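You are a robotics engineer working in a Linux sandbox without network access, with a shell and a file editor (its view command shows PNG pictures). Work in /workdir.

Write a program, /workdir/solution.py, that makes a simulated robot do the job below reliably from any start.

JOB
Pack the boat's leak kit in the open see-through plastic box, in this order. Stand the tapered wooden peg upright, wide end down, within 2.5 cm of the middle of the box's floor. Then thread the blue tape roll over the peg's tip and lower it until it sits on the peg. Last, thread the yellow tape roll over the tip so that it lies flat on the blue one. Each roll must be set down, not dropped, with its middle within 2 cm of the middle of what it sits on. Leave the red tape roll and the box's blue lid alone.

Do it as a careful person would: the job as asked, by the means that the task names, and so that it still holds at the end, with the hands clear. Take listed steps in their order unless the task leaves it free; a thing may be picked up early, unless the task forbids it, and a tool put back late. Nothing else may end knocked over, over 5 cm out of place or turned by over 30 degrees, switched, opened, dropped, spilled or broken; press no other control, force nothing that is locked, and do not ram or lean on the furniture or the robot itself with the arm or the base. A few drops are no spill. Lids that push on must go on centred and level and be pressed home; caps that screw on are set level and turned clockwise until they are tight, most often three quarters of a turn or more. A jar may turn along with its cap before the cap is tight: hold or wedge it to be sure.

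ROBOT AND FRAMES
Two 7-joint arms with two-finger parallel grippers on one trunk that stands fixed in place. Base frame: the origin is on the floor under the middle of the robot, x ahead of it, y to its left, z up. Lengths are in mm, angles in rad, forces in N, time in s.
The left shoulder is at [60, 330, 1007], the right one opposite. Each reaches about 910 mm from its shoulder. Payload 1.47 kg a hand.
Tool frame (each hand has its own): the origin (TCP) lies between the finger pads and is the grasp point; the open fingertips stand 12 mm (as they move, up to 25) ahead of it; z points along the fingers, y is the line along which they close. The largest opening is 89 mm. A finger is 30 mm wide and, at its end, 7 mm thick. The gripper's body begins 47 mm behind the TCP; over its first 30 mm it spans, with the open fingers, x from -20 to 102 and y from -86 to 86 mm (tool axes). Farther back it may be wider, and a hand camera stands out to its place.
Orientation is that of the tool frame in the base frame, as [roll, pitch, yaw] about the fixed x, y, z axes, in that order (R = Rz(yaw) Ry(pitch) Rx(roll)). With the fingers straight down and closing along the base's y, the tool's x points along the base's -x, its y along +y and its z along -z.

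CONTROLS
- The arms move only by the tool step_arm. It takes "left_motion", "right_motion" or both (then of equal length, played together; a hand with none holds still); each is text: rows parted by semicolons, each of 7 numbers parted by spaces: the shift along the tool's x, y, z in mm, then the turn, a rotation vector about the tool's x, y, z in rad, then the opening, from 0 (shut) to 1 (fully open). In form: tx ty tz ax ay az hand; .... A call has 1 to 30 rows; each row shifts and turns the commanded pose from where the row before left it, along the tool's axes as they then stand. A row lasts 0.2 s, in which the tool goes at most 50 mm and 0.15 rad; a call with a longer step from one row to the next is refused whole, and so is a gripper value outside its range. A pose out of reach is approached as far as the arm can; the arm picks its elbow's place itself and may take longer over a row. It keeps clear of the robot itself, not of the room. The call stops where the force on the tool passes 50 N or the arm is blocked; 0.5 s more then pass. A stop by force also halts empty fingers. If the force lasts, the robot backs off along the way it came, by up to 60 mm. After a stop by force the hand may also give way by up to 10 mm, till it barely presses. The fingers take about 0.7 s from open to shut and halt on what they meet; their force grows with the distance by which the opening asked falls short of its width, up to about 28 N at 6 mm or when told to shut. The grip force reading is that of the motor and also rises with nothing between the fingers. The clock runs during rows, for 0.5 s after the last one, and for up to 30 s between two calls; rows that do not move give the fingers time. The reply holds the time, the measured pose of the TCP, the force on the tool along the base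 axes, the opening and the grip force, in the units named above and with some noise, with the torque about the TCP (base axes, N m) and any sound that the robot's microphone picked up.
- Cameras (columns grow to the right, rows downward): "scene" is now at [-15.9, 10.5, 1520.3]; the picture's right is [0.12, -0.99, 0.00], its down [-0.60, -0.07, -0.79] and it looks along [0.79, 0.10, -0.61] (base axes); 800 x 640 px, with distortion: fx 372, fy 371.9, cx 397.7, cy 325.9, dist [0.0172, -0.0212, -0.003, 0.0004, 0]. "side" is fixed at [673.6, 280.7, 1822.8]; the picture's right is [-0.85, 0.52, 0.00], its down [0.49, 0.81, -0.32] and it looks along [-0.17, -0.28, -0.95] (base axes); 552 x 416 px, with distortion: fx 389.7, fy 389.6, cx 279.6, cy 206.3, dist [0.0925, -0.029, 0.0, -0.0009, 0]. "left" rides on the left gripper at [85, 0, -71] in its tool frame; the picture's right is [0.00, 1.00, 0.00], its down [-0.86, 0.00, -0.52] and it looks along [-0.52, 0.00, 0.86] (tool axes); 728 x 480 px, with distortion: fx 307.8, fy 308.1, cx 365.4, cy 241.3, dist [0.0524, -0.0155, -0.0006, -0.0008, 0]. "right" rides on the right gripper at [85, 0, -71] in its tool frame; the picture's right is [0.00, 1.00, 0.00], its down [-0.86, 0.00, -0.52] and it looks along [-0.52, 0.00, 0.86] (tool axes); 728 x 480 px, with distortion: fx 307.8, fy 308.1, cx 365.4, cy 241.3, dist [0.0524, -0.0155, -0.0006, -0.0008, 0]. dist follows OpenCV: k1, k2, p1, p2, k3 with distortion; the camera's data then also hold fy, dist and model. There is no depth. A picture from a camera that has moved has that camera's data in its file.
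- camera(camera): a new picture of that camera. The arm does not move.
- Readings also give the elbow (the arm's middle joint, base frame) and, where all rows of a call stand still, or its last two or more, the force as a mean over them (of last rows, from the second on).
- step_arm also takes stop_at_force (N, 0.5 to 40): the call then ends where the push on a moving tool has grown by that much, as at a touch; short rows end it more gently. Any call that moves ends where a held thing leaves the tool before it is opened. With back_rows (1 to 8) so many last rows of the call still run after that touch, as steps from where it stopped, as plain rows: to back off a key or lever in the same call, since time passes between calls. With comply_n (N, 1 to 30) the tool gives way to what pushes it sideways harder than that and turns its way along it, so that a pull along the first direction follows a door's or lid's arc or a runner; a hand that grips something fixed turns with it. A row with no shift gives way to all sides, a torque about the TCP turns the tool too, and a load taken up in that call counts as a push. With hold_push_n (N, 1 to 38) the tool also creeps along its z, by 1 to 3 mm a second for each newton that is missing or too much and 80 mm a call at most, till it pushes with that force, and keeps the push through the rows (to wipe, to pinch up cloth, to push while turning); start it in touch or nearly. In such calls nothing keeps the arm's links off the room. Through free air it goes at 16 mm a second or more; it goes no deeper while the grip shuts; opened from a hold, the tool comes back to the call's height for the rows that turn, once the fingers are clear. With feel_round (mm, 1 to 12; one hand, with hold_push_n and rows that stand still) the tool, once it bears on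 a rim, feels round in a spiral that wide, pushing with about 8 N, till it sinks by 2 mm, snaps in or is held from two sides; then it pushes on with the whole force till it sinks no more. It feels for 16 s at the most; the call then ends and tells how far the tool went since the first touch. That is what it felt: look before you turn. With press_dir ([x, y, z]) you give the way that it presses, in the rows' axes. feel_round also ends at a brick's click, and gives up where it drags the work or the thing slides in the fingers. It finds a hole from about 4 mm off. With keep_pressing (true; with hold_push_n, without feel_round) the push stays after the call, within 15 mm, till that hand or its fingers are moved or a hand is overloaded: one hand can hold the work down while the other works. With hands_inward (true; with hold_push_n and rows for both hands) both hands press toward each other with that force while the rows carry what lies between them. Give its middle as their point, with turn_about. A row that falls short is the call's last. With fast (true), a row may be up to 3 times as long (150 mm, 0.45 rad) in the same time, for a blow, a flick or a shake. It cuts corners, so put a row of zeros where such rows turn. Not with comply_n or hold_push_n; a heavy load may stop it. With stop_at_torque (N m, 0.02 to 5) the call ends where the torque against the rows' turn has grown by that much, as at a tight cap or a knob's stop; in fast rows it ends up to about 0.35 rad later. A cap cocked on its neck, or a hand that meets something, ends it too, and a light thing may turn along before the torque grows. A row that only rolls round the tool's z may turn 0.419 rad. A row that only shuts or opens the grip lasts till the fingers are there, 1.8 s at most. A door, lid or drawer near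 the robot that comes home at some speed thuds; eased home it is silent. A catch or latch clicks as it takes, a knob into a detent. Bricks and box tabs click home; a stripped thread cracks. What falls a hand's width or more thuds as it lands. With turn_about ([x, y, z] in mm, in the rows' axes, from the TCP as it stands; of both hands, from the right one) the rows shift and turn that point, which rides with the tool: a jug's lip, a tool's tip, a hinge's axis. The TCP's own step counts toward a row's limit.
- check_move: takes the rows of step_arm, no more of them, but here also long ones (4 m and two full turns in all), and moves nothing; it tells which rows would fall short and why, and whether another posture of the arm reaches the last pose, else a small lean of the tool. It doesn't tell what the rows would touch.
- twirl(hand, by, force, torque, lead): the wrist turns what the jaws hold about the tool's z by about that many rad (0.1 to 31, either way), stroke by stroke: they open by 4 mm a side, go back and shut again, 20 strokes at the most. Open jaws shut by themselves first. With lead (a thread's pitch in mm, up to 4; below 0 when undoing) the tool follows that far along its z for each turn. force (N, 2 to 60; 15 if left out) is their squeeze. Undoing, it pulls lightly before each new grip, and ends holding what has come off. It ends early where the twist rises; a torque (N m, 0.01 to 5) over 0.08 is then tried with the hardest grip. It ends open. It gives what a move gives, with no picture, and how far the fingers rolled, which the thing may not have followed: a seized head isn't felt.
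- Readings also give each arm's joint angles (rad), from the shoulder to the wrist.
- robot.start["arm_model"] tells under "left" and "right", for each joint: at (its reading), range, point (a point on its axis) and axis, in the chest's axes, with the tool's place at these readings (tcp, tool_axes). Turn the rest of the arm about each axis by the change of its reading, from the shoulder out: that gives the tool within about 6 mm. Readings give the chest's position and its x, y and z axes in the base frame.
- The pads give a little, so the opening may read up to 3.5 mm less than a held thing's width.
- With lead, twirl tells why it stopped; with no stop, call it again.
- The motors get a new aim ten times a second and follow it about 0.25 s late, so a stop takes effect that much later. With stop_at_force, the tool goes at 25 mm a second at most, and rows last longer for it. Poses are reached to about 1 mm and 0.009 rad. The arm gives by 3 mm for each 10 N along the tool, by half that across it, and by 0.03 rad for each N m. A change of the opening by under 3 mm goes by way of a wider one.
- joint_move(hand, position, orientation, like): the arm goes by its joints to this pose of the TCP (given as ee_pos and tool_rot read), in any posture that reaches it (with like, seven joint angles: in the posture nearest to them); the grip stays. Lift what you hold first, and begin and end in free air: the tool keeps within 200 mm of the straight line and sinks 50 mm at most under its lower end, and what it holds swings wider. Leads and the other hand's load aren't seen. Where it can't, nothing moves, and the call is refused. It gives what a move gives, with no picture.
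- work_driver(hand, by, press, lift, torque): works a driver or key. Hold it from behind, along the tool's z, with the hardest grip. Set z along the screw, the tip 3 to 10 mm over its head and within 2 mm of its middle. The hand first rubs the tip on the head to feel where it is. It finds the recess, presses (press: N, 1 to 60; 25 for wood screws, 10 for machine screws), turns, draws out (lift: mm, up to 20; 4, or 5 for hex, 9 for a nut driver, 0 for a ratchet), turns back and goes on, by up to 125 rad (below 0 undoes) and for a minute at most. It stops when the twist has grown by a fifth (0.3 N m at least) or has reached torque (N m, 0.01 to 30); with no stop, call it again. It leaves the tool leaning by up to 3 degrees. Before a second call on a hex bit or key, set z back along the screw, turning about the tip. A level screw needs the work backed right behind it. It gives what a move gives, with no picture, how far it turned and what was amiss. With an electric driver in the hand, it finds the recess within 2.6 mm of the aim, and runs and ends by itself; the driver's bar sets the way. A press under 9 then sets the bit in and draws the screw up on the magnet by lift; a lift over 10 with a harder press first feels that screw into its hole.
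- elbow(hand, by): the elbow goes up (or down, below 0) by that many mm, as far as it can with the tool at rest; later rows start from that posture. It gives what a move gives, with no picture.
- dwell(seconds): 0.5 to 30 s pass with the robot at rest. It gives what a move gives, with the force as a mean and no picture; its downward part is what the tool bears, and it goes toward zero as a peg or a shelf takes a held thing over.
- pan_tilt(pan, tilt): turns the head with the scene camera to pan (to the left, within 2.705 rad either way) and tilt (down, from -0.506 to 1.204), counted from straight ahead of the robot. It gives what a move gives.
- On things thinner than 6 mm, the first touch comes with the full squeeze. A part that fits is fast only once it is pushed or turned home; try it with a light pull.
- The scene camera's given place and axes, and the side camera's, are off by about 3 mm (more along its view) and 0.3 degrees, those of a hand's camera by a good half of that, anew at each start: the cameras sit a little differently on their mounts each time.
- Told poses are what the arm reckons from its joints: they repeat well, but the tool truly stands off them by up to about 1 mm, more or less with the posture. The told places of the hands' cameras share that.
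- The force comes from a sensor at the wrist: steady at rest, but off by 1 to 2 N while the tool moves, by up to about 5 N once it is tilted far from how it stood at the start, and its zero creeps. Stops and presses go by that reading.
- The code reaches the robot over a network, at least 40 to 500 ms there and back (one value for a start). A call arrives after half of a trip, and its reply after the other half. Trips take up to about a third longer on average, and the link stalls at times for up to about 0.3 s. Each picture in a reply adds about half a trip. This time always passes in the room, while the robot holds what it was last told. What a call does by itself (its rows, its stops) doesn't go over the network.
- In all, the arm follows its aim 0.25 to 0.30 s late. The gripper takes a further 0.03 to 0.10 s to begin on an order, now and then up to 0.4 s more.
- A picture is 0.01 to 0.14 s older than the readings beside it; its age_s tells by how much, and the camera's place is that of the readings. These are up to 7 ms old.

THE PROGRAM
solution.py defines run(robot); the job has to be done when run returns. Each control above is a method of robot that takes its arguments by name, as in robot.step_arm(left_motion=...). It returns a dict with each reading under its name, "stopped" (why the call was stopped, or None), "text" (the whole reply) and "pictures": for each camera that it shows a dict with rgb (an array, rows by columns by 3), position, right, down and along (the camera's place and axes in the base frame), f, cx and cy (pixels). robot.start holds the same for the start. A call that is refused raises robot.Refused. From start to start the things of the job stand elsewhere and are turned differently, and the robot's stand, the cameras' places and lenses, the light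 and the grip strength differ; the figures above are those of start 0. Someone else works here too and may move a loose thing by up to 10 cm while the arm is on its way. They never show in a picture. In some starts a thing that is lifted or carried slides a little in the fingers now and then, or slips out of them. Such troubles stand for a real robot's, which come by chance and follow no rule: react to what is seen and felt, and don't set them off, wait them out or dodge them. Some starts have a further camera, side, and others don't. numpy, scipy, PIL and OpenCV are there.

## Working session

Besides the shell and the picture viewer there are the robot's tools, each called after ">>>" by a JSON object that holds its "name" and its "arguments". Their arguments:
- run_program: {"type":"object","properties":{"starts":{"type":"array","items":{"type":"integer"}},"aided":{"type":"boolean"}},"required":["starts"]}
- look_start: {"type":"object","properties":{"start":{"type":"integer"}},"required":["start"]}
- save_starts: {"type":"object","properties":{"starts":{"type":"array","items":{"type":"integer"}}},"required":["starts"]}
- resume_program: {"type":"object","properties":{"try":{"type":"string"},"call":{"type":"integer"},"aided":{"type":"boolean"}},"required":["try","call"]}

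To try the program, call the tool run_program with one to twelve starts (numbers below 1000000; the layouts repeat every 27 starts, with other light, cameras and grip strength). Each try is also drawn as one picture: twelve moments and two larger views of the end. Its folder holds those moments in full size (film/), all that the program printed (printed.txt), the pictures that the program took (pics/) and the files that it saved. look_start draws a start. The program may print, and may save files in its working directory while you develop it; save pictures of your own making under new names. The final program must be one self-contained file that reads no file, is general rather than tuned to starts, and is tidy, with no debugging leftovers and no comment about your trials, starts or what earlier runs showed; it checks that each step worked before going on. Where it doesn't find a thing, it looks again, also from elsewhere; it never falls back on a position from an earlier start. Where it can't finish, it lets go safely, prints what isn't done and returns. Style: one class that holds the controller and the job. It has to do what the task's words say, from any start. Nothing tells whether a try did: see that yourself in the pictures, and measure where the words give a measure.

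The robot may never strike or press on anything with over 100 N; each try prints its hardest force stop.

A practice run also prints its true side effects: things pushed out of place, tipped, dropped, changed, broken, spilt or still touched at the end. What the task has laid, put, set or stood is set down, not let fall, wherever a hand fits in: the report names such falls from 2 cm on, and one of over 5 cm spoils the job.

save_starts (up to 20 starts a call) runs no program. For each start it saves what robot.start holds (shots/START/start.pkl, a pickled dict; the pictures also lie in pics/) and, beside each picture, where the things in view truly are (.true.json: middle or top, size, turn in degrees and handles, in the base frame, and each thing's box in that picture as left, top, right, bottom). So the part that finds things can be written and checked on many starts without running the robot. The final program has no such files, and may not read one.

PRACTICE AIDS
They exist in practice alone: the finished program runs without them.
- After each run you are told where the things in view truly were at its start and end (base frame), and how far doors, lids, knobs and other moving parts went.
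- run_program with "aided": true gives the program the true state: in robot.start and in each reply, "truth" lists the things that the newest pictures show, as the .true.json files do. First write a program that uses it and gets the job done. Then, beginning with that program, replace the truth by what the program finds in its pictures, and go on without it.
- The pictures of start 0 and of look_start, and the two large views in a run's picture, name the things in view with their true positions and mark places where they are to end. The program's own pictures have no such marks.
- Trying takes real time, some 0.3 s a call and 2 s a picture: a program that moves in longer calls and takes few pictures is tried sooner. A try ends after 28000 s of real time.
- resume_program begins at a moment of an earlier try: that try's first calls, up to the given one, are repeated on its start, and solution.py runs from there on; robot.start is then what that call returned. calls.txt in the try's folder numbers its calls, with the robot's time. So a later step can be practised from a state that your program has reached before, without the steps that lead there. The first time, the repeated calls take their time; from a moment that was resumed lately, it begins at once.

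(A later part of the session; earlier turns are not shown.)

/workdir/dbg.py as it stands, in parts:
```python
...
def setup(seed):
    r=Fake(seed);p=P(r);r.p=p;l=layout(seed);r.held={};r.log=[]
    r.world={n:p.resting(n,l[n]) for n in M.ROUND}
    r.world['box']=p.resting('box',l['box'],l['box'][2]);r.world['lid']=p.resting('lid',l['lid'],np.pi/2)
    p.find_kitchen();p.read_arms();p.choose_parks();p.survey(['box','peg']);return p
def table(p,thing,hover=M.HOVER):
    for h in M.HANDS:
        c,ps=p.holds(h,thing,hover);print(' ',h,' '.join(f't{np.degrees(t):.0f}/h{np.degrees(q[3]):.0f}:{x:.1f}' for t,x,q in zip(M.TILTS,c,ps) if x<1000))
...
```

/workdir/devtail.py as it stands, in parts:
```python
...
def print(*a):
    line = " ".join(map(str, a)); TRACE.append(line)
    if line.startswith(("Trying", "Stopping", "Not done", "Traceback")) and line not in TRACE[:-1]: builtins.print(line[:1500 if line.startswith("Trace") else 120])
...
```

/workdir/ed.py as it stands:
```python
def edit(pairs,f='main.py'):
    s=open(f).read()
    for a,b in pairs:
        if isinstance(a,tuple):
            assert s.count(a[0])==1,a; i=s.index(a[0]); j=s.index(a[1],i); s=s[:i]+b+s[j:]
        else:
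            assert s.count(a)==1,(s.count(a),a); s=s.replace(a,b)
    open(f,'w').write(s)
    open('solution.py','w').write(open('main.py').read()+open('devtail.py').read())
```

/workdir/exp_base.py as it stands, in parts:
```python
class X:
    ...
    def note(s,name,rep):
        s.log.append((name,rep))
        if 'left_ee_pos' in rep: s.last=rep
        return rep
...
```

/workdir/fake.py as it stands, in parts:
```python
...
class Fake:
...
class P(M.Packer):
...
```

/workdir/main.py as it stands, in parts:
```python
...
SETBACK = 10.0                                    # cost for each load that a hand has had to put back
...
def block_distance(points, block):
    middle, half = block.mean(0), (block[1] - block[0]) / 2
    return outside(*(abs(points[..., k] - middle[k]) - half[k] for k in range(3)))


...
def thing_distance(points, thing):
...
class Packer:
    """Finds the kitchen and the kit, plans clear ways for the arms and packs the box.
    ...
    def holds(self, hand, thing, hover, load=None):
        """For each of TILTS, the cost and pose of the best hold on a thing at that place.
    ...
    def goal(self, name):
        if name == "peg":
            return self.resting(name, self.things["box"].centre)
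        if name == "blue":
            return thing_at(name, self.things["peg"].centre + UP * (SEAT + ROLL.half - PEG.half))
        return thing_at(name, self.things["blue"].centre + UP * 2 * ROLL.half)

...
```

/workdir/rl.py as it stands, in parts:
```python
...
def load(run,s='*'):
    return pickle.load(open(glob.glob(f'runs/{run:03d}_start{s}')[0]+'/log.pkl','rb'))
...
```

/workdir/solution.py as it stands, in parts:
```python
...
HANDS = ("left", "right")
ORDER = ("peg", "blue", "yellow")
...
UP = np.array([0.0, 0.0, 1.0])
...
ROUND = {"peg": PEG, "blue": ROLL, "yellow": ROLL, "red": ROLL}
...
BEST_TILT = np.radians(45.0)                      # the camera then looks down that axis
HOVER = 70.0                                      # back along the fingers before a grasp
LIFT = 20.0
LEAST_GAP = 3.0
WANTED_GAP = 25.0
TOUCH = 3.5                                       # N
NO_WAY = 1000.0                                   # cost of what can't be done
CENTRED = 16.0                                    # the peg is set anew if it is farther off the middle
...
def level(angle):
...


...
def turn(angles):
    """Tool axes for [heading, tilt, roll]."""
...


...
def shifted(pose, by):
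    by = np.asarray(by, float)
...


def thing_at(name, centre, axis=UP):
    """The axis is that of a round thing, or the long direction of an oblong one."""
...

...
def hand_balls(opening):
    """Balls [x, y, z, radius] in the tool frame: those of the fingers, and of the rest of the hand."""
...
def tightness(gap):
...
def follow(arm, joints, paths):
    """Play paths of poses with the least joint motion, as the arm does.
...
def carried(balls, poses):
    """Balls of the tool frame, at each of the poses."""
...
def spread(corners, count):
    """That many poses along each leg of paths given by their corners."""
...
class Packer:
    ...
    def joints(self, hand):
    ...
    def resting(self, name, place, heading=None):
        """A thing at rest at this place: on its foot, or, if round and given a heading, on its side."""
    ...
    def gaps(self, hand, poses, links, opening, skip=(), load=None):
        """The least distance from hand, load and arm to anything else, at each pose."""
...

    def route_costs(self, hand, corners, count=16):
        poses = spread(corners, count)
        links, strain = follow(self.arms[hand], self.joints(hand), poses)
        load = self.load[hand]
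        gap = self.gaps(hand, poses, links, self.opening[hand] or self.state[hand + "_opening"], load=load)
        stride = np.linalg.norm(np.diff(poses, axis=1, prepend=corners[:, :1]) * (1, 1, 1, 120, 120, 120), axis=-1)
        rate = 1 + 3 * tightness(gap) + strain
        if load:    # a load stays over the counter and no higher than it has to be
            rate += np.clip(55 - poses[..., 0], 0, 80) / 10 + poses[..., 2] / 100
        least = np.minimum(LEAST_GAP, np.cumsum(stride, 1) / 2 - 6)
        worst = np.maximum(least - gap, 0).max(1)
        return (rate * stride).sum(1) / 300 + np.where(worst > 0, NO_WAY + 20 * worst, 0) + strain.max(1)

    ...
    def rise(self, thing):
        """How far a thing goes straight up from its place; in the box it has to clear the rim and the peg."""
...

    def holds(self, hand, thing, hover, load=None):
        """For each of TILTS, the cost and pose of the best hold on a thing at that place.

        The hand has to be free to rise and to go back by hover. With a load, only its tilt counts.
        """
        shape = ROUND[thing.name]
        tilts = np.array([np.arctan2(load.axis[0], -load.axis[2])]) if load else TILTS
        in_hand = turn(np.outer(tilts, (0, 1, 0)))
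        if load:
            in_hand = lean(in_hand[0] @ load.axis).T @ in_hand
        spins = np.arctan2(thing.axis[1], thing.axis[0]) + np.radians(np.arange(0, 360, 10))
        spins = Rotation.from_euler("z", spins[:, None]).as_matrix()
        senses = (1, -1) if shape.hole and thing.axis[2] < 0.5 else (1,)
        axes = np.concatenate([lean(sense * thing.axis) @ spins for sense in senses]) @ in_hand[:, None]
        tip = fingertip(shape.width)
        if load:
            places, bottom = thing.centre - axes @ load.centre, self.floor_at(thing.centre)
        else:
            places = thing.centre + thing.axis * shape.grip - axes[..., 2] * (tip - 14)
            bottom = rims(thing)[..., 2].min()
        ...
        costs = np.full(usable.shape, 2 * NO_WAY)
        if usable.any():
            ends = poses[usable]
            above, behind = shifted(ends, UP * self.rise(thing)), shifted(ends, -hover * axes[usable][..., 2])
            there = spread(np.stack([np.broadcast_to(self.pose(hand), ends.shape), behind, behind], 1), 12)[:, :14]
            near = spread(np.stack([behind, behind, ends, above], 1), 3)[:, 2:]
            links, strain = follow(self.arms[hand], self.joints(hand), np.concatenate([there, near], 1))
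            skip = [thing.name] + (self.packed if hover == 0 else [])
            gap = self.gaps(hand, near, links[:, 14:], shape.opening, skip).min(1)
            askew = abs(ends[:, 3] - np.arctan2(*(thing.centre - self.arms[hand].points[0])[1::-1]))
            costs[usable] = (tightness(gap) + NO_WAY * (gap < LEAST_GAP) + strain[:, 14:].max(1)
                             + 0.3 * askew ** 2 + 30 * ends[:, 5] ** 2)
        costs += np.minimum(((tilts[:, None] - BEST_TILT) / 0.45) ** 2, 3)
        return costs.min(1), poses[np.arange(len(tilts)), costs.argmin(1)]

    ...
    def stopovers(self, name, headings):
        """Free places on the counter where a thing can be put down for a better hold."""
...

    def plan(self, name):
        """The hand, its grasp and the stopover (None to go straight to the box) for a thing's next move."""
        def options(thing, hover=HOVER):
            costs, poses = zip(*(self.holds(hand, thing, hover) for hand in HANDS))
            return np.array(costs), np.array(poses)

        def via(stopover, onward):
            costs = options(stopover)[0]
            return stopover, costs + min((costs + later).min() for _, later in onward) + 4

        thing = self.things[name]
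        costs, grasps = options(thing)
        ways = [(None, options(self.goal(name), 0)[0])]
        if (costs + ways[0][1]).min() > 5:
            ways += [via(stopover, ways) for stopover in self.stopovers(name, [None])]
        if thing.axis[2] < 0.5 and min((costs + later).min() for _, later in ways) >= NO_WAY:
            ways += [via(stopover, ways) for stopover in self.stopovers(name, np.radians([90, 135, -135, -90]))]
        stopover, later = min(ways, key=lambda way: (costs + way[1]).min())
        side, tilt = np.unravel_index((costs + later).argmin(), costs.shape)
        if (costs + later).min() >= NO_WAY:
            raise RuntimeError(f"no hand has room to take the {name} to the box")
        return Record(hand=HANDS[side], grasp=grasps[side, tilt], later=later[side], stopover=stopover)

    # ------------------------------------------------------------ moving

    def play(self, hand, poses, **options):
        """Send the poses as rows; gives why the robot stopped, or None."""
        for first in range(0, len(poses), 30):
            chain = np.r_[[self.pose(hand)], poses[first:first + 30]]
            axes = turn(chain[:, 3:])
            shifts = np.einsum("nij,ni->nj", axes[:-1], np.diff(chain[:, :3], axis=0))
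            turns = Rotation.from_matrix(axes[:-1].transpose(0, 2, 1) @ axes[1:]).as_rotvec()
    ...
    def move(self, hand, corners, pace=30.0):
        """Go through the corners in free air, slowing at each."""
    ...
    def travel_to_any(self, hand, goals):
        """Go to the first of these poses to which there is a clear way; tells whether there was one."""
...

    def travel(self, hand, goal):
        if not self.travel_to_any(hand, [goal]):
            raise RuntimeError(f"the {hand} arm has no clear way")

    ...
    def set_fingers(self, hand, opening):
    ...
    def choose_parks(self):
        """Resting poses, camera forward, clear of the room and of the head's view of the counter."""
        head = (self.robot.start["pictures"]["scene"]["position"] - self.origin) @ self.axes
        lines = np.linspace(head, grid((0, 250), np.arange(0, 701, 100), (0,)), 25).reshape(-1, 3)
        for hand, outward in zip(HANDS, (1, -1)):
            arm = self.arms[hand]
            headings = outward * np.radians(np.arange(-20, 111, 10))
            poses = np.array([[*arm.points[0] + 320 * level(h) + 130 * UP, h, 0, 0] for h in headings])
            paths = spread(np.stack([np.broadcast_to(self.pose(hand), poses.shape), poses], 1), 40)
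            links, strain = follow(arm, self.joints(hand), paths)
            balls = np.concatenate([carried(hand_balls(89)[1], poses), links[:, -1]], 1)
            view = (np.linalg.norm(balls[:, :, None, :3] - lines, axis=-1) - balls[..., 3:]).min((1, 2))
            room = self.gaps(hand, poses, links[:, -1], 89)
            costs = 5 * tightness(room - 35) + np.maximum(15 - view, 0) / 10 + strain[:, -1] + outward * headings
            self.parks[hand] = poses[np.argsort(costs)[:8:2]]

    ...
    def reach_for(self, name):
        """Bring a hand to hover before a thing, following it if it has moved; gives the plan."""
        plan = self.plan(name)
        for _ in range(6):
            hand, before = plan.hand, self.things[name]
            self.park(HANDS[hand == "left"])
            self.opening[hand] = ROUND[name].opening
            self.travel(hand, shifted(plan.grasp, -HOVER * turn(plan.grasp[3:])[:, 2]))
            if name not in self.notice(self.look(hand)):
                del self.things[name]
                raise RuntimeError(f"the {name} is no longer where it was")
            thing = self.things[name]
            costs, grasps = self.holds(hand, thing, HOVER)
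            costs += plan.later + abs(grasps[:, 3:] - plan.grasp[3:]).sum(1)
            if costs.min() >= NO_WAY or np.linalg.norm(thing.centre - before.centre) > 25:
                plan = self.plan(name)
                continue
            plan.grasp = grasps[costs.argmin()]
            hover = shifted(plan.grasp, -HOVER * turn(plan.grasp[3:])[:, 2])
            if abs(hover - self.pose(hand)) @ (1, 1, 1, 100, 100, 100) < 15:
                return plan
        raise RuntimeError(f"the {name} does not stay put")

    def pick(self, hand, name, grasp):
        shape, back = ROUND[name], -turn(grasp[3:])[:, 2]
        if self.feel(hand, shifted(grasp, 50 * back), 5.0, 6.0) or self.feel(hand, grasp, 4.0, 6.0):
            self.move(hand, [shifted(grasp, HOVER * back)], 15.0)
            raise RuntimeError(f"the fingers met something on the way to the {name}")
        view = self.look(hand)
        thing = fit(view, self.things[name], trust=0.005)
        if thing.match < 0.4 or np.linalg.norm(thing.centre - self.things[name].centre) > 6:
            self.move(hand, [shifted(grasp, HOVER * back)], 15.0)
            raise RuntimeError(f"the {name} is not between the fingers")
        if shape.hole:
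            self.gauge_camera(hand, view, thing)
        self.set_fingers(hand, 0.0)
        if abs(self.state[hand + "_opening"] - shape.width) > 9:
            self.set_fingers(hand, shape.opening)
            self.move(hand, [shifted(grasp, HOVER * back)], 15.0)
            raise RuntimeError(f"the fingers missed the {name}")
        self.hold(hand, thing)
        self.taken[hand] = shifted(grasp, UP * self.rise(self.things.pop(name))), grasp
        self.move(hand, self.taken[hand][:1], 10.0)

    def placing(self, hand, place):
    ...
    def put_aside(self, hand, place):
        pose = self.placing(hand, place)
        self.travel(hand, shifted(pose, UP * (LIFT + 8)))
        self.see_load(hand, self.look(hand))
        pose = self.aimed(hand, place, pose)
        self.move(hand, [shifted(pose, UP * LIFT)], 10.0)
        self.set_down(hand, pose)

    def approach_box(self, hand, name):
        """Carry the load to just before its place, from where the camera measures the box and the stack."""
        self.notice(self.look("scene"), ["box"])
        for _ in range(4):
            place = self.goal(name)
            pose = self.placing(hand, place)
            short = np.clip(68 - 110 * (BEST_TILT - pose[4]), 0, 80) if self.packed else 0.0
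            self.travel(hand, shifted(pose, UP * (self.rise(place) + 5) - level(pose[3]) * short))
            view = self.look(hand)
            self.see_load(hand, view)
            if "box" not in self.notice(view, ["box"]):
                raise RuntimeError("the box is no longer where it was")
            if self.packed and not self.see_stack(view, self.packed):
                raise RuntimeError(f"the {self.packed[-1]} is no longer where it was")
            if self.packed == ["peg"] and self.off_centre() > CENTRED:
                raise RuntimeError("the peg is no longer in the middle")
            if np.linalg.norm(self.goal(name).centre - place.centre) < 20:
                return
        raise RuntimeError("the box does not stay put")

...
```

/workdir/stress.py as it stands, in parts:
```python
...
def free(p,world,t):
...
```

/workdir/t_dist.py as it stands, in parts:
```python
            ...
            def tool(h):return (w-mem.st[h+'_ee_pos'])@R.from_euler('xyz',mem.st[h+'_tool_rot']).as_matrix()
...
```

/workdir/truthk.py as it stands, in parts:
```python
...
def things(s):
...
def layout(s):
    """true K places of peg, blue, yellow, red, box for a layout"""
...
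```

```bash
cd /workdir && python - <<'E'
from ed import edit
edit([
("""            pose = self.placing(hand, place)
            short = np.clip(68 - 110 * (BEST_TILT - pose[4]), 0, 80) if self.packed else 0.0
            self.travel(hand, shifted(pose, UP * (self.rise(place) + 5) - level(pose[3]) * short))
""","""            self.travel(hand, *self.viewpoints(hand, place))
"""),
("""    def travel(self, hand, goal):
        if not self.travel_to_any(hand, [goal]):
""","""    def travel(self, hand, *goals):
        if not self.travel_to_any(hand, goals):
"""),
("    def approach_box(self",'''    def viewpoints(self, hand, place):
        """Poses near the load's place from which the camera sees past it to the stack, the roomiest first."""
        pose = shifted(self.placing(hand, place), UP * (self.rise(place) + 5))
        short = np.clip(68 - 110 * (BEST_TILT - pose[4]), 0, 80) if self.packed else 0.0
        swings = np.array([0, 0.2, -0.2, 0.4, -0.4])
        poses = np.array([pose + (*level(pose[3] + swing) * -short, swing, 0, 0) for swing in swings])
        links, strain = self.postures(hand, poses)
        room = self.gaps(hand, poses, links, ROUND[place.name].width, load=self.load[hand])
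        return poses[np.argsort(tightness(room) + strain + 3 * abs(swings))]

    def approach_box(self'''),
("""    def route_costs(self""",'''    def postures(self, hand, poses):
        """The arm's links and their cost at each of these poses, reached straight from where it is."""
        paths = spread(np.stack([np.broadcast_to(self.pose(hand), poses.shape), poses], 1), 40)
        links, strain = follow(self.arms[hand], self.joints(hand), paths)
        return links[:, -1], strain[:, -1]

    def route_costs(self'''),
("""            paths = spread(np.stack([np.broadcast_to(self.pose(hand), poses.shape), poses], 1), 40)
            links, strain = follow(arm, self.joints(hand), paths)
            balls = np.concatenate([carried(hand_balls(89)[1], poses), links[:, -1]], 1)
""","""            links, strain = self.postures(hand, poses)
            balls = np.concatenate([carried(hand_balls(89)[1], poses), links], 1)
"""),
("poses, links[:, -1], 89)","poses, links, 89)"),
("/ 10 + strain[:, -1] + outward","/ 10 + strain + outward"),
])
E
cp main_v10.py solution.py; cat truthk.py; ls shots | wc -l
cat > stress2.py <<'E'
"""real layouts + frame error + noise + things moved while the arm is on its way"""
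from dbg import *
from stress import free
import io,contextlib
def run(k):
    rng=np.random.default_rng(k);seed=k%40
    r=Fake(seed);p=P(r);r.p=p;l=layout(seed);r.held={};r.log=[]
    err=np.r_[rng.normal(0,2.5,2)]
    r.world=W={n:p.resting(n,np.array(l[n][:2])+err) for n in M.ROUND}
    W['box']=p.resting('box',np.array(l['box'][:2])+err,l['box'][2]+rng.normal(0,.03));W['lid']=p.resting('lid',l['lid'],np.pi/2)
    todo={n for n in M.ORDER if rng.random()<.45};note=[]
    def shove(name):
        for _ in range(200):
            c=W[name].centre+M.level(rng.uniform(0,7))*rng.uniform(30,100)
            t=M.thing_at(name,c,W[name].axis)
            if free(p,W,t):W[name]=t;note.append(f'{name}->{c.round()}');return
    pic=p.read_picture
    def read(c,x):
        if c in M.HANDS and not p.load[c]:
            n=M.ORDER[min(len(p.packed),2)]
            if n in todo and np.linalg.norm(p.pose(c)[:3]-W[n].centre)<120:
                todo.remove(n);shove(n)
                if n=='peg' and rng.random()<.3:shove('box')
        return pic(c,x)
    p.read_picture=read
    out=io.StringIO();t=time.process_time()
    with contextlib.redirect_stdout(out):
        try:p.run()
        except Exception:
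            import traceback;print('CRASH',traceback.format_exc())
    o=out.getvalue();open(f'/tmp/s2/{k}.txt','w').write(o+' '.join(r.log)+'\n'+' '.join(note))
    msgs=sorted({x[14:] for x in o.splitlines() if x.startswith('Trying')}|{x[:30] for x in o.splitlines() if x.startswith(('CRASH','Stopp','Could'))})
    print(k,'lay',seed%27,'OK' if len(p.packed)==3 else 'FAIL',f'cpu {time.process_time()-t:.0f} picks',sum('pick' in x for x in r.log),'retries',o.count('Trying'),'short',o.count('SHORT'),note if msgs else '',msgs or '',flush=True)
    return p
if __name__=='__main__':
    for k in map(int,sys.argv[1:]):run(k)
E
mkdir -p /tmp/s2; OMP_NUM_THREADS=1 python fake.py 10 | cut -c1-400
(OMP_NUM_THREADS=1 nohup python stress2.py $(seq 0 2 159) > /tmp/a.txt 2>&1 &) ; (OMP_NUM_THREADS=1 nohup python stress2.py $(seq 1 2 159) > /tmp/b.txt 2>&1 &) ; sleep 120; cat /tmp/a.txt /tmp/b.txt
```

```text
import json,glob,pickle,numpy as np
def things(s):
    T={}
    for f in glob.glob(f'shots/{s}/pics/*.true.json'):
        for t in json.load(open(f))['things']: T[(t['name'],tuple(t.get('centre',t.get('top'))))]=t
    return list(T.values())
def stand(s):
    """(yaw, t): base = Rz(yaw) @ layout0 + t"""
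    s%=27
    if s==8: yaw=np.radians(-45);a=(736,-115);b=(475,-566)
    elif s==21: yaw=np.radians(45);a=(630,300);b=(516,234)
    else:
        yaw=0;a=(630,300)
        T=things(s)+(things(s+27) if s<13 else [])
        k=[t for t in T if t['name']=='lower basket key']
        if k:a=(736,-115);b=k[0]['centre'][:2]
        else:b=[t for t in T if t['name'].startswith('insul') and t['yaw']==-90][0]['centre'][:2]

    R=np.array([[np.cos(yaw),-np.sin(yaw),0],[np.sin(yaw),np.cos(yaw),0],[0,0,1]])
    return yaw,R,np.r_[b,0]-R@np.r_[a,0]
O=np.array([565.,-298,910])
def frame(s):
    yaw,R,t=stand(s); return R,R@O+t
def toK(pic,s):
    R,o=frame(s); p=dict(pic); p['position']=(pic['position']-o)@R
    for k in('right','down','along'):p[k]=pic[k]@R
    return p
def layout(s):
    """true K places of peg, blue, yellow, red, box for a layout"""
    s%=27; R,o=frame(s); out={}
    T=json.load(open(f'shots/{s}/pics/000_scene.true.json'))['things']
    rolls=[t for t in T if t['name'].startswith('insul')]
    k=lambda c:(np.array(c)-o)@R
    out['peg']=k(T[0]['centre']); b=[t for t in T if t['name']=='blue box'][0]
    out['box']=np.r_[k(b['top'])[:2],np.radians(b['yaw'])-stand(s)[0]]
    out['blue']=k(rolls[0]['centre']);out['yellow']=k(rolls[1]['centre']);out['red']=np.array([65,598,9.]);out['lid']=np.array([135,778,5.])
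    return out
40
Trying again: the hand has no room to set the yellow down
10 OK cpu 37 sim 201 calls 96 pics 34 R pick peg h30 t40 put [78. 63. 41.] h-90 t40; L pick blue h-10 t45 put [ 60. 440.   9.] h-20 t45; R pick blue h35 t40 put [78. 63. 51.] h-90 t40; L pick yellow h-10 t45 put [ 60. 440.   9.] h-30 t45; L pick yellow h-42 t50 put [ 60. 440.   9.] h-30 t50; R pick yellow h42 t45 put [78. 63. 69.] h-60 t45;
0 lay 0 OK cpu 21 picks 4 retries 0 short 0  
2 lay 2 OK cpu 31 picks 3 retries 1 short 0 ['peg->[ 58. 271.  38.]', 'box->[ 83. 144.  34.]'] ['the right arm has no clear way']
4 lay 4 OK cpu 25 picks 3 retries 0 short 0  
6 lay 6 OK cpu 17 picks 4 retries 0 short 0  
8 lay 8 OK cpu 15 picks 3 retries 0 short 0  
1 lay 1 OK cpu 23 picks 3 retries 0 short 0  
3 lay 3 OK cpu 21 picks 3 retries 0 short 0  
5 lay 5 OK cpu 23 picks 3 retries 0 short 0  
7 lay 7 OK cpu 13 picks 3 retries 0 short 0  
9 lay 9 OK cpu 14 picks 4 retries 0 short 0  
```

```bash
cd /workdir && while pgrep -f stress2.py >/dev/null; do sleep 10; done; cat /tmp/a.txt /tmp/b.txt | grep -c " OK "; cat /tmp/a.txt /tmp/b.txt | grep -v "OK.*retries 0 short 0" | cut -c1-260
```

```text
Still running in the background as job /tmp/bash_jobs.1000/d9fa7e3b0884 (pid 5043).
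```

```bash
cd /workdir && kill -- -$(cat /tmp/bash_jobs.1000/d9fa7e3b0884/pid); for i in $(seq 55); do [ $(cat /tmp/a.txt /tmp/b.txt | wc -l) -ge 160 ] && break; sleep 10; done; cat /tmp/a.txt /tmp/b.txt | wc -l; cat /tmp/a.txt /tmp/b.txt | grep -c " OK "; cat /tmp/a.txt /tmp/b.txt | grep -v "OK.*retries 0 short 0" | cut -c1-260
```

```text
160
151
2 lay 2 OK cpu 31 picks 3 retries 1 short 0 ['peg->[ 58. 271.  38.]', 'box->[ 83. 144.  34.]'] ['the right arm has no clear way']
18 lay 18 FAIL cpu 29 picks 0 retries 7 short 0 ['peg->[265.  89.  38.]'] ['no hand has room to take the peg to the box']
46 lay 6 OK cpu 15 picks 3 retries 0 short 1  
58 lay 18 FAIL cpu 22 picks 0 retries 7 short 0 ['peg->[228. 108.  38.]', 'box->[ 64. 215.  34.]'] ['no hand has room to take the peg to the box']
72 lay 5 OK cpu 28 picks 4 retries 1 short 0 ['peg->[112. 364.  38.]', 'box->[ 52. 185.  34.]', 'yellow->[176. 561.   9.]'] ['no hand has room to take the peg to the box']
82 lay 2 OK cpu 40 picks 4 retries 1 short 0 ['blue->[ 37. 508.   9.]'] ['the right arm has no clear way']
86 lay 6 OK cpu 23 picks 4 retries 0 short 1  
90 lay 10 OK cpu 49 picks 7 retries 2 short 1 ['peg->[108. 271.  38.]', 'box->[ 53. 145.  34.]', 'yellow->[371. 631.   9.]'] ['no hand has room to take the yellow to the box', 'the hand has no room to set the blue down']
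112 lay 5 OK cpu 19 picks 4 retries 0 short 1  
122 lay 2 OK cpu 19 picks 3 retries 1 short 0 ['peg->[139. 245.  38.]', 'box->[ 57. 137.  34.]'] ['no hand has room to take the peg to the box']
128 lay 8 FAIL cpu 41 picks 0 retries 7 short 0 ['peg->[ 86. 310.  38.]'] ['no hand has room to take the peg to the box']
140 lay 20 FAIL cpu 188 picks 3 retries 7 short 2 ['peg->[157. 533.  38.]', 'box->[ 56. 156.  34.]'] ['the left arm has no clear way']
152 lay 5 OK cpu 16 picks 4 retries 0 short 1  
158 lay 11 FAIL cpu 25 picks 0 retries 7 short 0 [] ['no hand has room to take the peg to the box']
11 lay 11 FAIL cpu 25 picks 0 retries 7 short 0 [] ['no hand has room to take the peg to the box']
25 lay 25 OK cpu 21 picks 3 retries 1 short 0 ['peg->[112. 539.  38.]', 'box->[ 49. 216.  34.]', 'blue->[ 92. 410.   9.]', 'yellow->[247. 486.   9.]'] ['no hand has room to take the yellow to the box']
97 lay 17 FAIL cpu 49 picks 1 retries 7 short 0 ['blue->[128. 290.   9.]'] ['no hand has room to take the blue to the box']
105 lay 25 OK cpu 28 picks 4 retries 2 short 0 ['blue->[104. 399.   9.]', 'yellow->[197. 472.   9.]'] ['no hand has room to take the yellow to the box', 'the hand has no room to set the yellow down']
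111 lay 4 FAIL cpu 51 picks 2 retries 7 short 0 ['yellow->[357. 540.   9.]'] ['no hand has room to take the yellow to the box']
131 lay 11 FAIL cpu 26 picks 0 retries 7 short 0 [] ['no hand has room to take the peg to the box']
```

```bash
cd /workdir && cat > t_why.py <<'E'
from stress2 import *
import stress2
class Stop(BaseException):pass
plan0=M.Packer.plan
def plan(p,name):
    try:return plan0(p,name)
    except RuntimeError: Stop.p=p;Stop.n=name;raise Stop
M.Packer.plan=plan
def explain(p,hand,thing,hover,top=4):
    f0,g0=M.follow,M.Packer.gaps;K={}
    def follow(arm,j,paths):
        r=f0(arm,j,paths)
        if len(paths)>1:K['s']=r[1];K['p']=paths;K['l']=r[0]
        return r
    def gaps(s,*a,**k):K['g']=g0(s,*a,**k);return K['g']
    M.follow=follow;M.Packer.gaps=gaps;p.holds(hand,thing,hover);M.follow=f0;M.Packer.gaps=g0
    n=K['g'].shape[1];g=K['g'].min(1);s=K['s'][:,-n:].max(1)
    for i in np.argsort(-g+(s>1000)*100)[:top]:
        j=K['g'][i].argmin();pose=K['p'][i,j-n];tool=np.concatenate(M.hand_balls(M.ROUND[thing.name].opening));b=np.r_[M.carried(tool,pose),K['l'][i,j-n]];out=[]
        for k,B in enumerate([M.COUNTER,*M.FIXTURES]):
            d=M.block_distance(b[:,:3],B)-b[:,3]
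            if k==0:d[:24]*=10
            out.append((d.min(),f'fix{k-1}',d.argmin()))
        for m,t in p.things.items():
            if m!=thing.name:d=M.thing_distance(b[:,:3],t)-b[:,3];out.append((d.min(),m,d.argmin()))
        print('   ',hand,np.degrees(pose[3:5]).round(),'gap',g[i].round(1),'at',j,'strain',s[i].round(1),[f"{a:.0f} {m} {tool[c].round() if c<len(tool) else 'link%d'%(c-len(tool))}" for a,m,c in sorted(out)[:2]])
if __name__=='__main__':
  for k in map(int,sys.argv[1:]):
    try:run(k)
    except Stop:
        p=Stop.p;t=p.things[Stop.n];print('==',k,Stop.n,t.centre,'box',p.things['box'].centre,'shoulders',[a.points[0].round() for a in p.arms.values()],{n:x.centre[:2].round() for n,x in p.things.items() if n in M.ORDER})
        table(p,t);print(' goal');table(p,p.goal(Stop.n),0)
        for h in M.HANDS:explain(p,h,t,M.HOVER,3)
E
(OMP_NUM_THREADS=1 python t_why.py 11 18 58 > /tmp/c.txt 2>&1 & OMP_NUM_THREADS=1 python t_why.py 128 97 111 > /tmp/d.txt 2>&1; wait); cut -c1-230 /tmp/c.txt /tmp/d.txt; cut -c1-400 /tmp/s2/140.txt | tail -3
```

```text
== 11 peg [140.09 271.4   37.5 ] box [ 80.09 111.4   34.  ] shoulders [array([-505.,  678.,   97.]), array([-505.,   18.,   97.])] {'peg': array([140., 271.]), 'blue': array([ 80., 471.]), 'yellow': array([237., 542.])}
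  left 
  right 
 goal
  left t35/h-50:4.5 t40/h-70:3.9 t45/h-80:4.0 t50/h-80:4.7
  right t-30/h90:14.9 t-25/h90:8.3 t-20/h90:4.9 t-15/h90:4.2 t-10/h-30:3.2 t-5/h-10:3.0 t0/h-10:3.0 t5/h-10:2.4 t10/h-10:1.9 t15/h0:1.4 t20/h10:0.9 t25/h10:0.6 t30/h-0:0.3 t35/h-0:0.2 t40/h0:0.5 t45/h-10:2.6 t50/h20:4.6
    left [20. 40.] gap -0.1 at 3 strain 0.0 ['-0 fix6 [  8. -37. -22.  11.]', '4 fix3 [ 92.   0. -82.  21.]']
    left [-160.  -30.] gap -2.4 at 3 strain 1.9 ['-2 fix6 [ -8.  51. -38.  11.]', '7 fix3 [-11. -30.  18.   5.]']
    left [10. 45.] gap -3.8 at 3 strain 0.0 ['-4 fix6 [  8. -37. -22.  11.]', '5 box [ -8.  51. -38.  11.]']
    right [30. 45.] gap 2.6 at 3 strain 0.0 ['3 fix6 [ 11. -30.  18.   5.]', '3 fix3 [11. 30. 18.  5.]']
    right [30. 40.] gap 2.5 at 3 strain 0.0 ['3 fix6 [ 11. -30.  18.   5.]', '3 fix3 [11. 30. 18.  5.]']
    right [20. 45.] gap 1.3 at 3 strain 0.0 ['1 fix6 [  8. -37. -22.  11.]', '4 box [ -8.  51. -38.  11.]']
== 18 peg [264.9   89.49  37.5 ] box [ 55.92 145.17  34.  ] shoulders [array([-505.,  578.,   97.]), array([-505.,  -82.,   97.])] {'peg': array([265.,  89.]), 'blue': array([107., 358.]), 'yellow': array([160., 517.])}
  left 
  right 
 goal
  left 
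  right t-30/h170:15.1 t-25/h160:8.7 t-20/h100:5.2 t-15/h90:4.2 t-10/h90:3.9 t-5/h-20:3.2 t0/h-20:3.2 t5/h40:2.5 t10/h30:1.9 t15/h20:1.4 t20/h10:1.0 t25/h-0:0.6 t30/h0:0.4 t35/h-0:0.3 t40/h-0:0.6 t45/h0:1.3 t50/h0:2.4 t55/h0:4.0
    left [-40.  70.] gap -62.8 at 1 strain 2.0 ['-63 fix3 [  0. -65. -53.  11.]', '-17 box link3']
    left [-140.   -5.] gap 1.5 at 0 strain 1732.9 ['1 fix1 [ 92.   0. -82.  21.]', '6 fix-1 link3']
    left [-140.    0.] gap -1.0 at 0 strain 1734.8 ['-1 fix3 [  0.  65. -53.  11.]', '3 fix-1 link3']
    right [ 0. 75.] gap -20.9 at 6 strain 0.0 ['-21 fix1 link4', '-16 fix3 [  0. -65. -53.  11.]']
    right [-10.  25.] gap -24.9 at 0 strain 2.9 ['-25 fix3 [  0. -65. -53.  11.]', '-3 fix1 link5']
    right [170. -25.] gap -24.9 at 3 strain 3.4 ['-25 fix1 link5', '-20 fix3 [  0.  65. -53.  11.]']
== 58 peg [228.06 107.79  37.5 ] box [ 63.9  214.58  34.  ] shoulders [array([-505.,  578.,   97.]), array([-505.,  -82.,   97.])] {'peg': array([228., 108.]), 'blue': array([107., 361.]), 'yellow': array([160., 520.])}
  left 
  right 
 goal
  left t-30/h100:16.8 t-25/h100:10.0 t-20/h100:6.4 t-15/h90:5.2 t-10/h100:6.3 t40/h-40:3.6 t45/h-30:3.2 t50/h-30:4.7
  right t-30/h170:14.9 t-25/h160:8.4 t-20/h150:5.0 t-15/h150:4.4 t-10/h140:4.2 t-5/h140:4.2 t0/h-50:4.5 t5/h40:2.6 t10/h30:2.0 t15/h10:1.4 t20/h10:1.0 t25/h-0:0.7 t30/h0:0.4 t35/h-10:0.4 t40/h-10:0.8 t45/h-10:1.6 t50/h-10:2.8 t55/
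    left [-40.  50.] gap -54.4 at 2 strain 0.0 ['-54 fix3 [  0. -65. -53.  11.]', '-24 fix4 [   0.  -20. -100.   35.]']
    left [-40.  60.] gap -54.8 at 3 strain 0.0 ['-55 fix3 [  0. -65. -53.  11.]', '-13 fix5 [   0.  -20. -100.   35.]']
    left [-40.  55.] gap -56.2 at 2 strain 0.0 ['-51 fix3 [  0. -65. -53.  11.]', '-13 fix4 [   0.  -20. -100.   35.]']
    right [10. 80.] gap -19.3 at 2 strain 4.2 ['-19 box [   0.  -20. -100.   35.]', '4 fix1 link3']
    right [ 0. 75.] gap -19.4 at 3 strain 0.0 ['-19 fix3 [  8. -51. -38.  11.]', '-19 box [   0.  -20. -100.   35.]']
    right [10. 75.] gap -20.6 at 6 strain 1.7 ['-21 fix1 link3', '-11 fix3 [  8. -51. -38.  11.]']
== 128 peg [ 86.48 309.93  37.5 ] box [ 70.74 175.44  34.  ] shoulders [array([-756.,  523.,   97.]), array([-289.,   57.,   97.])] {'peg': array([ 86., 310.]), 'blue': array([214., 536.]), 'yellow': array([ 71., 520.])}
  left 
  right 
 goal
  left 
  right t-30/h100:14.8 t-25/h100:8.3 t-20/h100:4.9 t-15/h60:3.9 t-10/h60:3.6 t-5/h60:3.3 t0/h50:3.1 t5/h50:2.5 t10/h40:1.9 t15/h30:1.5 t20/h20:1.0 t25/h0:0.8 t30/h0:1.4 t35/h-80:2.5 t40/h-80:2.8 t45/h-80:3.7 t50/h-80:5.0
    left [-160.  -80.] gap -52.2 at 6 strain 0.0 ['-9 fix-1 [ 92.   0. -82.  21.]', '-8 box [  0. -28. -70.  28.]']
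    left [20. 80.] gap -52.2 at 6 strain 0.0 ['-8 box [  0.  28. -70.  28.]', '24 fix6 [11. 30. 18.  5.]']
    left [-50.  80.] gap -55.0 at 6 strain 0.0 ['-6 fix6 [ 11. -30.  18.   5.]', '9 box [ 0. 30. 18.  5.]']
    right [60. 10.] gap 1.5 at 3 strain 0.0 ['1 fix6 [   0.   20. -100.   35.]', '1 fix7 [   0.   20. -100.   35.]']
    right [-120.  -15.] gap 1.4 at 4 strain 0.0 ['1 fix6 [-11. -30.  18.   5.]', '7 box [ 11. -34.  -8.   5.]']
    right [-120.  -20.] gap 1.1 at 3 strain 0.0 ['1 fix6 [-11. -30.  18.   5.]', '3 box [ 11. -34.  -8.   5.]']
== 97 blue [127.87 289.63   9.  ] box [ 79.35 110.9   34.  ] shoulders [array([-555.,  678.,   97.]), array([-555.,   18.,   97.])] {'blue': array([128., 290.]), 'yellow': array([251., 580.]), 'peg': array([ 79., 111.])}
  left 
  right 
 goal
  left 
  right t-30/h170:15.4 t-25/h160:9.0 t-20/h160:5.6 t-15/h150:5.0 t-10/h150:4.9 t-5/h140:5.1 t0/h-30:3.4 t5/h-10:2.4 t10/h-10:1.9 t15/h0:1.4 t20/h10:0.9 t25/h10:0.6 t30/h-0:0.3 t35/h0:0.2 t40/h0:0.1 t45/h0:0.2 t50/h0:0.8 t55/h-0:2.
    left [-80.  80.] gap -27.5 at 6 strain 0.0 ['-22 fix3 [  0. -71. -59.  11.]', '-5 fix-1 [-43.   0. -92.  20.]']
    left [-80.  75.] gap -32.6 at 6 strain 0.0 ['-22 fix3 [  0. -71. -59.  11.]', '-3 fix6 [ 92.   0. -82.  21.]']
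    left [-90.  60.] gap -34.7 at 1 strain 0.1 ['-35 fix3 [  0. -71. -59.  11.]', '12 fix6 [ 92.   0. -82.  21.]']
    right [-40.  65.] gap -2.7 at 4 strain 0.0 ['-3 fix6 [  8. -46. -26.  11.]', '-1 fix7 [ 92.   0. -82.  21.]']
    right [-30.  65.] gap -4.2 at 5 strain 0.0 ['-4 fix6 [ 11. -43. -12.   5.]', '3 fix7 [ 92.   0. -82.  21.]']
    right [-20.  65.] gap -4.7 at 5 strain 0.0 ['-5 fix6 [ 11. -43. -12.   5.]', '8 fix7 [ 92.   0. -82.  21.]']
== 111 yellow [357.04 539.89   9.  ] box [ 79.23 105.9   34.  ] shoulders [array([-555.,  578.,   97.]), array([-555.,  -82.,   97.])] {'yellow': array([357., 540.]), 'peg': array([ 79., 106.]), 'blue': array([ 79., 106.])}
  left 
  right 
 goal
  left t-70/h140:179.9 t-30/h130:16.2 t30/h-30:0.3 t35/h-30:0.2 t40/h-30:0.0 t45/h-20:0.0 t50/h-20:0.1 t55/h-20:0.5 t60/h-10:0.7 t65/h-20:2.2 t70/h-20:3.5 t75/h-20:5.4
  right t-70/h160:177.3 t-30/h140:14.5 t-25/h140:8.2 t-20/h140:5.1 t-15/h140:4.6 t-10/h150:4.6 t-5/h140:5.3 t0/h-10:5.5 t5/h-0:2.4 t10/h-0:1.9 t15/h0:1.4 t20/h-0:1.0 t25/h0:0.6 t30/h0:0.4 t35/h0:0.2 t40/h-0:0.1 t45/h0:0.0 t50/h-0:
    left [-180.   30.] gap 18.3 at 0 strain 1721.9 ['18 fix0 link3', '22 fix-1 link3']
    left [-150.   40.] gap 6.2 at 0 strain 1745.7 ['6 fix11 [   0.    0. -252.   43.]', '10 fix0 link3']
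    left [-160.   35.] gap 6.1 at 0 strain 1735.1 ['6 fix0 link3', '12 fix11 [   0.    0. -252.   43.]']
    right [10. 30.] gap -16.2 at 2 strain 1905.1 ['-16 fix-1 link3', '-3 fix1 link3']
    right [20. 30.] gap -16.2 at 3 strain 1903.8 ['-16 fix-1 link3', '-3 fix1 link3']
    right [30. 30.] gap -16.2 at 3 strain 1900.2 ['-16 fix-1 link3', '-3 fix1 link3']
Not done: lay the yellow roll on the blue one
R pick peg h20 t35 put [ 56. 156.  41.] h-0 t35; R pick blue h50 t40 put [ 56. 156.  51.] h-0 t40; L pick yellow h-60 t45 put [ 60. 440.   9.] h-20 t45;
peg->[157. 533.  38.] box->[ 56. 156.  34.]
```

```bash
cd /workdir && cat t_dist.py; python t_dist.py 'runs/0[01]*_start*' 2>&1 | cut -c1-170 | tail -50; ls -d runs/*_start18 runs/*_start1017 runs/*_start11 runs/*_start38 2>/dev/null
```

```text
from data import *
import sys
from scipy.spatial.transform import Rotation as R
for d in sorted(glob.glob(sys.argv[1])):
    if not glob.glob(d+'/log.pkl'):continue
    s=int(d.split('start')[1]);L=pickle.load(open(d+'/log.pkl','rb'));prev=layout(s);out=d[5:];last={};inh={}
    for n in cams(L):
        mem=M.Record(**dict(zip('st origin axes opening load things packed'.split(),pickle.loads(L[n][1]['memory']))))
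        if mem.st is None:continue
        T=true_things(L[n][2],s,mem,prev);held={l.name:h for h,l in mem.load.items() if l};c=L[n][1]['camera']
        closing=n+1<len(L) and L[n+1][1].get(c+'_motion','').endswith(' 0.0000') and not held
        for k,t in T.items():
            w=mem.origin+mem.axes@t.centre
            def tool(h):return (w-mem.st[h+'_ee_pos'])@R.from_euler('xyz',mem.st[h+'_tool_rot']).as_matrix()
            if k in held:
                q=tool(held[k]);last.pop(k,0)
                if k in inh and (np.linalg.norm(q-inh[k])>2 or t.tilt>2):out+=f' | #{n} {k} slid {(q-inh[k]).round()} tilt {t.tilt}'
                inh[k]=q
            else:
                if k in last and np.linalg.norm(w-last[k])>4:out+=f' | #{n} {k} moved {((w-last[k])@mem.axes).round()} tilt {t.tilt}'
                last[k]=w;inh.pop(k,0)
                if closing:inh[k]=tool(c)
    print(out)
005_start7 | #6 peg moved [-30. -92.   0.] tilt 0
006_start7 | #8 peg moved [ 48. -63.   0.] tilt 0 | #10 peg moved [ 4. -6.  0.] tilt 0 | #40 peg moved [-5. -9.  0.] tilt 0 | #40 box moved [ -5. -12.   0.] tilt 0 | #42 
007_start7
008_start0
008_start10 | #53 blue slid [0. 2. 1.] tilt 0 | #75 yellow slid [ 1.  2. -1.] tilt 0
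008_start15 | #49 peg moved [-5. -4.  0.] tilt 0 | #49 box moved [-5. -5.  0.] tilt 0 | #54 peg moved [-5. -2.  0.] tilt 0 | #54 box moved [-5. -2.  0.] tilt 0 | #62 peg 
008_start18
008_start21
008_start8 | #8 peg moved [55. 25.  0.] tilt 0 | #10 peg moved [33. 14.  0.] tilt 0
009_start1
009_start11 | #8 peg moved [-90.  13.   0.] tilt 0 | #21 peg slid [ 1.  3. -0.] tilt 0 | #41 blue slid [-0.  4.  1.] tilt 1
009_start18
009_start2
009_start21 | #16 peg slid [ 2. -1.  0.] tilt 0 | #65 blue slid [-1. -0.  0.] tilt 51 | #66 blue slid [0. 0. 0.] tilt 51 | #73 blue slid [-1. -0.  1.] tilt 51 | #75 blue 
009_start3 | #8 peg moved [ 9. 63.  1.] tilt 0 | #10 peg moved [ 4. 30. -1.] tilt 0 | #18 peg slid [-0. -2. -1.] tilt 1
009_start4
009_start5 | #8 peg moved [-72.  10.   0.] tilt 0 | #22 peg slid [0. 1. 0.] tilt 7 | #58 yellow slid [1. 2. 1.] tilt 1
009_start6 | #8 peg moved [12. 98.  0.] tilt 0
009_start9 | #34 blue slid [1. 3. 0.] tilt 1
010_start12
010_start13 | #16 peg slid [ 0. -2. -1.] tilt 1
010_start14
010_start16
010_start17
010_start19
010_start20
010_start22 | #14 peg slid [ 0. -3. -0.] tilt 1
010_start23
010_start24
010_start25 | #20 peg slid [ 1. -2. -0.] tilt 1
010_start26 | #14 peg slid [-0. -2.  0.] tilt 0 | #18 peg slid [-0.  0. -0.] tilt 11
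011_start39 | #30 blue moved [-28. -46.   0.] tilt 0 | #61 yellow slid [ 1. -4.  0.] tilt 0 | #79 yellow slid [ 2. -1. -1.] tilt 0
011_start40 | #18 peg slid [ 1.  3. -0.] tilt 0
011_start48 | #72 yellow slid [-0.  3.  0.] tilt 0
012_start1013 | #52 blue slid [-1.  2.  1.] tilt 0 | #73 yellow slid [2. 2. 1.] tilt 0
012_start1015 | #14 peg slid [ 1. -2. -0.] tilt 0
012_start1016
012_start1018
012_start1019 | #34 blue slid [0. 2. 1.] tilt 0 | #55 yellow slid [-1.  2.  0.] tilt 0
012_start1021 | #14 peg slid [0. 3. 0.] tilt 1 | #34 blue slid [1. 3. 0.] tilt 1 | #53 yellow slid [0. 3. 2.] tilt 0 | #55 yellow slid [-1. -2. -0.] tilt 1
012_start1022 | #36 blue slid [ 1.  2. -0.] tilt 0 | #71 yellow slid [-1. -2. -1.] tilt 0
012_start1023 | #8 peg moved [31. 40.  0.] tilt 0 | #22 peg slid [ 0.  0. -0.] tilt 5 | #38 blue slid [-0.  2.  1.] tilt 0
012_start1024 | #28 blue moved [  4. -55.   0.] tilt 0 | #36 blue slid [0. 2. 0.] tilt 1 | #55 yellow slid [0. 2. 1.] tilt 1
012_start1025 | #20 peg slid [0. 0. 1.] tilt 10 | #30 blue moved [ 21. -44.   0.] tilt 0
014_start2413 | #29 blue moved [46. 23.  0.] tilt 0
016_start0 | #16 peg slid [ 0.  2. -1.] tilt 1 | #112 yellow slid [-1.  2. -0.] tilt 1
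016_start12 | #9 peg moved [61. -2.  0.] tilt 0
016_start15 | #17 peg slid [-1.  1.  0.] tilt 97
016_start18 | #8 peg moved [99.  6.  0.] tilt 0
016_start21 | #20 peg slid [-1. -0. -0.] tilt 98
runs/008_start18
runs/009_start11
runs/009_start18
runs/016_start18
```

```bash
cd /workdir && python - <<'E'
from ed import edit
edit([
("LEAST_GAP = 3.0\n","LEAST_GAP = 3.0\nSNUG_GAP = -3.0                                   # the balls and blocks are this much larger than life\nSNUG = 9.0                                        # the fingers open that much less in a tight spot\n"),
("    def holds(self, hand, thing, hover, load=None):","    def holds(self, hand, thing, hover, load=None, snug=False):"),
("""With a load, only its tilt counts.
""","""With a load, only its tilt counts.
        A snug hold makes do with no room to spare.
"""),
("np.arange(0, 360, 10))\n        spins","np.arange(0, 360, 5 if snug else 10))\n        spins"),
("""            gap = self.gaps(hand, near, links[:, 14:], shape.opening, skip).min(1)
""","""            gaps = self.gaps(hand, near, links[:, 14:], shape.opening - SNUG * snug, skip)
            blocked = (gaps[:, 0] < LEAST_GAP) | (gaps.min(1) < (SNUG_GAP if snug else LEAST_GAP))
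"""),
("(tightness(gap) + NO_WAY * (gap < LEAST_GAP) +","(tightness(gaps.min(1)) + NO_WAY * blocked +"),
(("    def plan(self","    # ------------------------------------------------------------ moving"),'''    def plan(self, name):
        """The hand, its grasp and the stopover (None to go straight to the box) for a thing's next move."""
        def options(thing, hover=HOVER, snug=False):
            costs, poses = zip(*(self.holds(hand, thing, hover, snug=snug) for hand in HANDS))
            return np.array(costs), np.array(poses)

        def via(stopover):
            held = options(stopover)[0]
            return stopover, held + best(held) + 4

        def best(held):
            return min((held + later).min() for _, later in ways)

        thing = self.things[name]
        costs, grasps = options(thing)
        ways = [(None, options(self.goal(name), 0)[0] + SETBACK * self.setbacks[:, None])]
        if best(costs) > 5:
            ways += [via(stopover) for stopover in self.stopovers(name, [None])]
        if best(costs) >= NO_WAY and thing.axis[2] < 0.5:
            ways += [via(stopover) for stopover in self.stopovers(name, np.radians([90, 135, -135, -90]))]
        snug = best(costs) >= NO_WAY
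        if snug:
            costs, grasps = options(thing, snug=True)
        if best(costs) >= NO_WAY:
            raise RuntimeError(f"no hand has room to take the {name} to the box")
        stopover, later = min(ways, key=lambda way: (costs + way[1]).min())
        side, tilt = np.unravel_index((costs + later).argmin(), costs.shape)
        return Record(hand=HANDS[side], grasp=grasps[side, tilt], snug=snug, later=later[side], stopover=stopover)

'''),
("            self.opening[hand] = ROUND[name].opening\n","            self.opening[hand] = ROUND[name].opening - SNUG * plan.snug\n"),
("costs, grasps = self.holds(hand, thing, HOVER)","costs, grasps = self.holds(hand, thing, HOVER, snug=plan.snug)"),
("        shape, back = ROUND[name], -turn(grasp[3:])[:, 2]\n","        shape, back, opening = ROUND[name], -turn(grasp[3:])[:, 2], self.opening[hand]\n"),
("            self.set_fingers(hand, shape.opening)\n","            self.set_fingers(hand, opening)\n"),
])
E
cp main_v10.py solution.py
cat > t_map.py <<'E'
from dbg import *
from stress import free
import pickle
def case(k):
    rng=np.random.default_rng(k);p=setup(k%27);W=p.robot.world;n=M.ORDER[(k//27)%3]
    for m in M.ORDER[:M.ORDER.index(n)]:W[m]=p.things[m]=p.goal(m);p.packed.append(m)
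    for _ in range(300):
        t=M.thing_at(n,W[n].centre+M.level(rng.uniform(0,7))*rng.uniform(50,100))
        if free(p,W,t):break
    else:t=W[n]
    W[n]=p.things[n]=t;return p,t
if __name__=='__main__':
  for k in map(int,sys.argv[1:]):
    p,t=case(k);r='none';H=M.HANDS if t.centre[1]>400 else M.HANDS[::-1]
    for snug in(False,True):
        if any(p.holds(h,t,M.HOVER,snug=snug)[0].min()<100 for h in H):r=['plain','snug'][snug];break
    print(k,k%27,t.name,t.centre[:2].round(),r,flush=True)
E
(OMP_NUM_THREADS=1 timeout 570 python t_map.py $(seq 0 2 647) > /tmp/c.txt 2>&1 & OMP_NUM_THREADS=1 timeout 570 python t_map.py $(seq 1 2 647) > /tmp/d.txt 2>&1; wait); cat /tmp/c.txt /tmp/d.txt | awk '{print $NF}' | sort | uniq -c; cat /tmp/c.txt /tmp/d.txt | grep none
```

```text
      9 none
    628 plain
     11 snug
18 18 peg [268.  92.] none
180 18 peg [232.  70.] none
382 4 yellow [363. 559.] none
504 18 peg [225.  91.] none
99 18 peg [235. 100.] none
129 21 blue [133. 266.] none
261 18 peg [233.  81.] none
423 18 peg [264.  74.] none
585 18 peg [237. 108.] none
```

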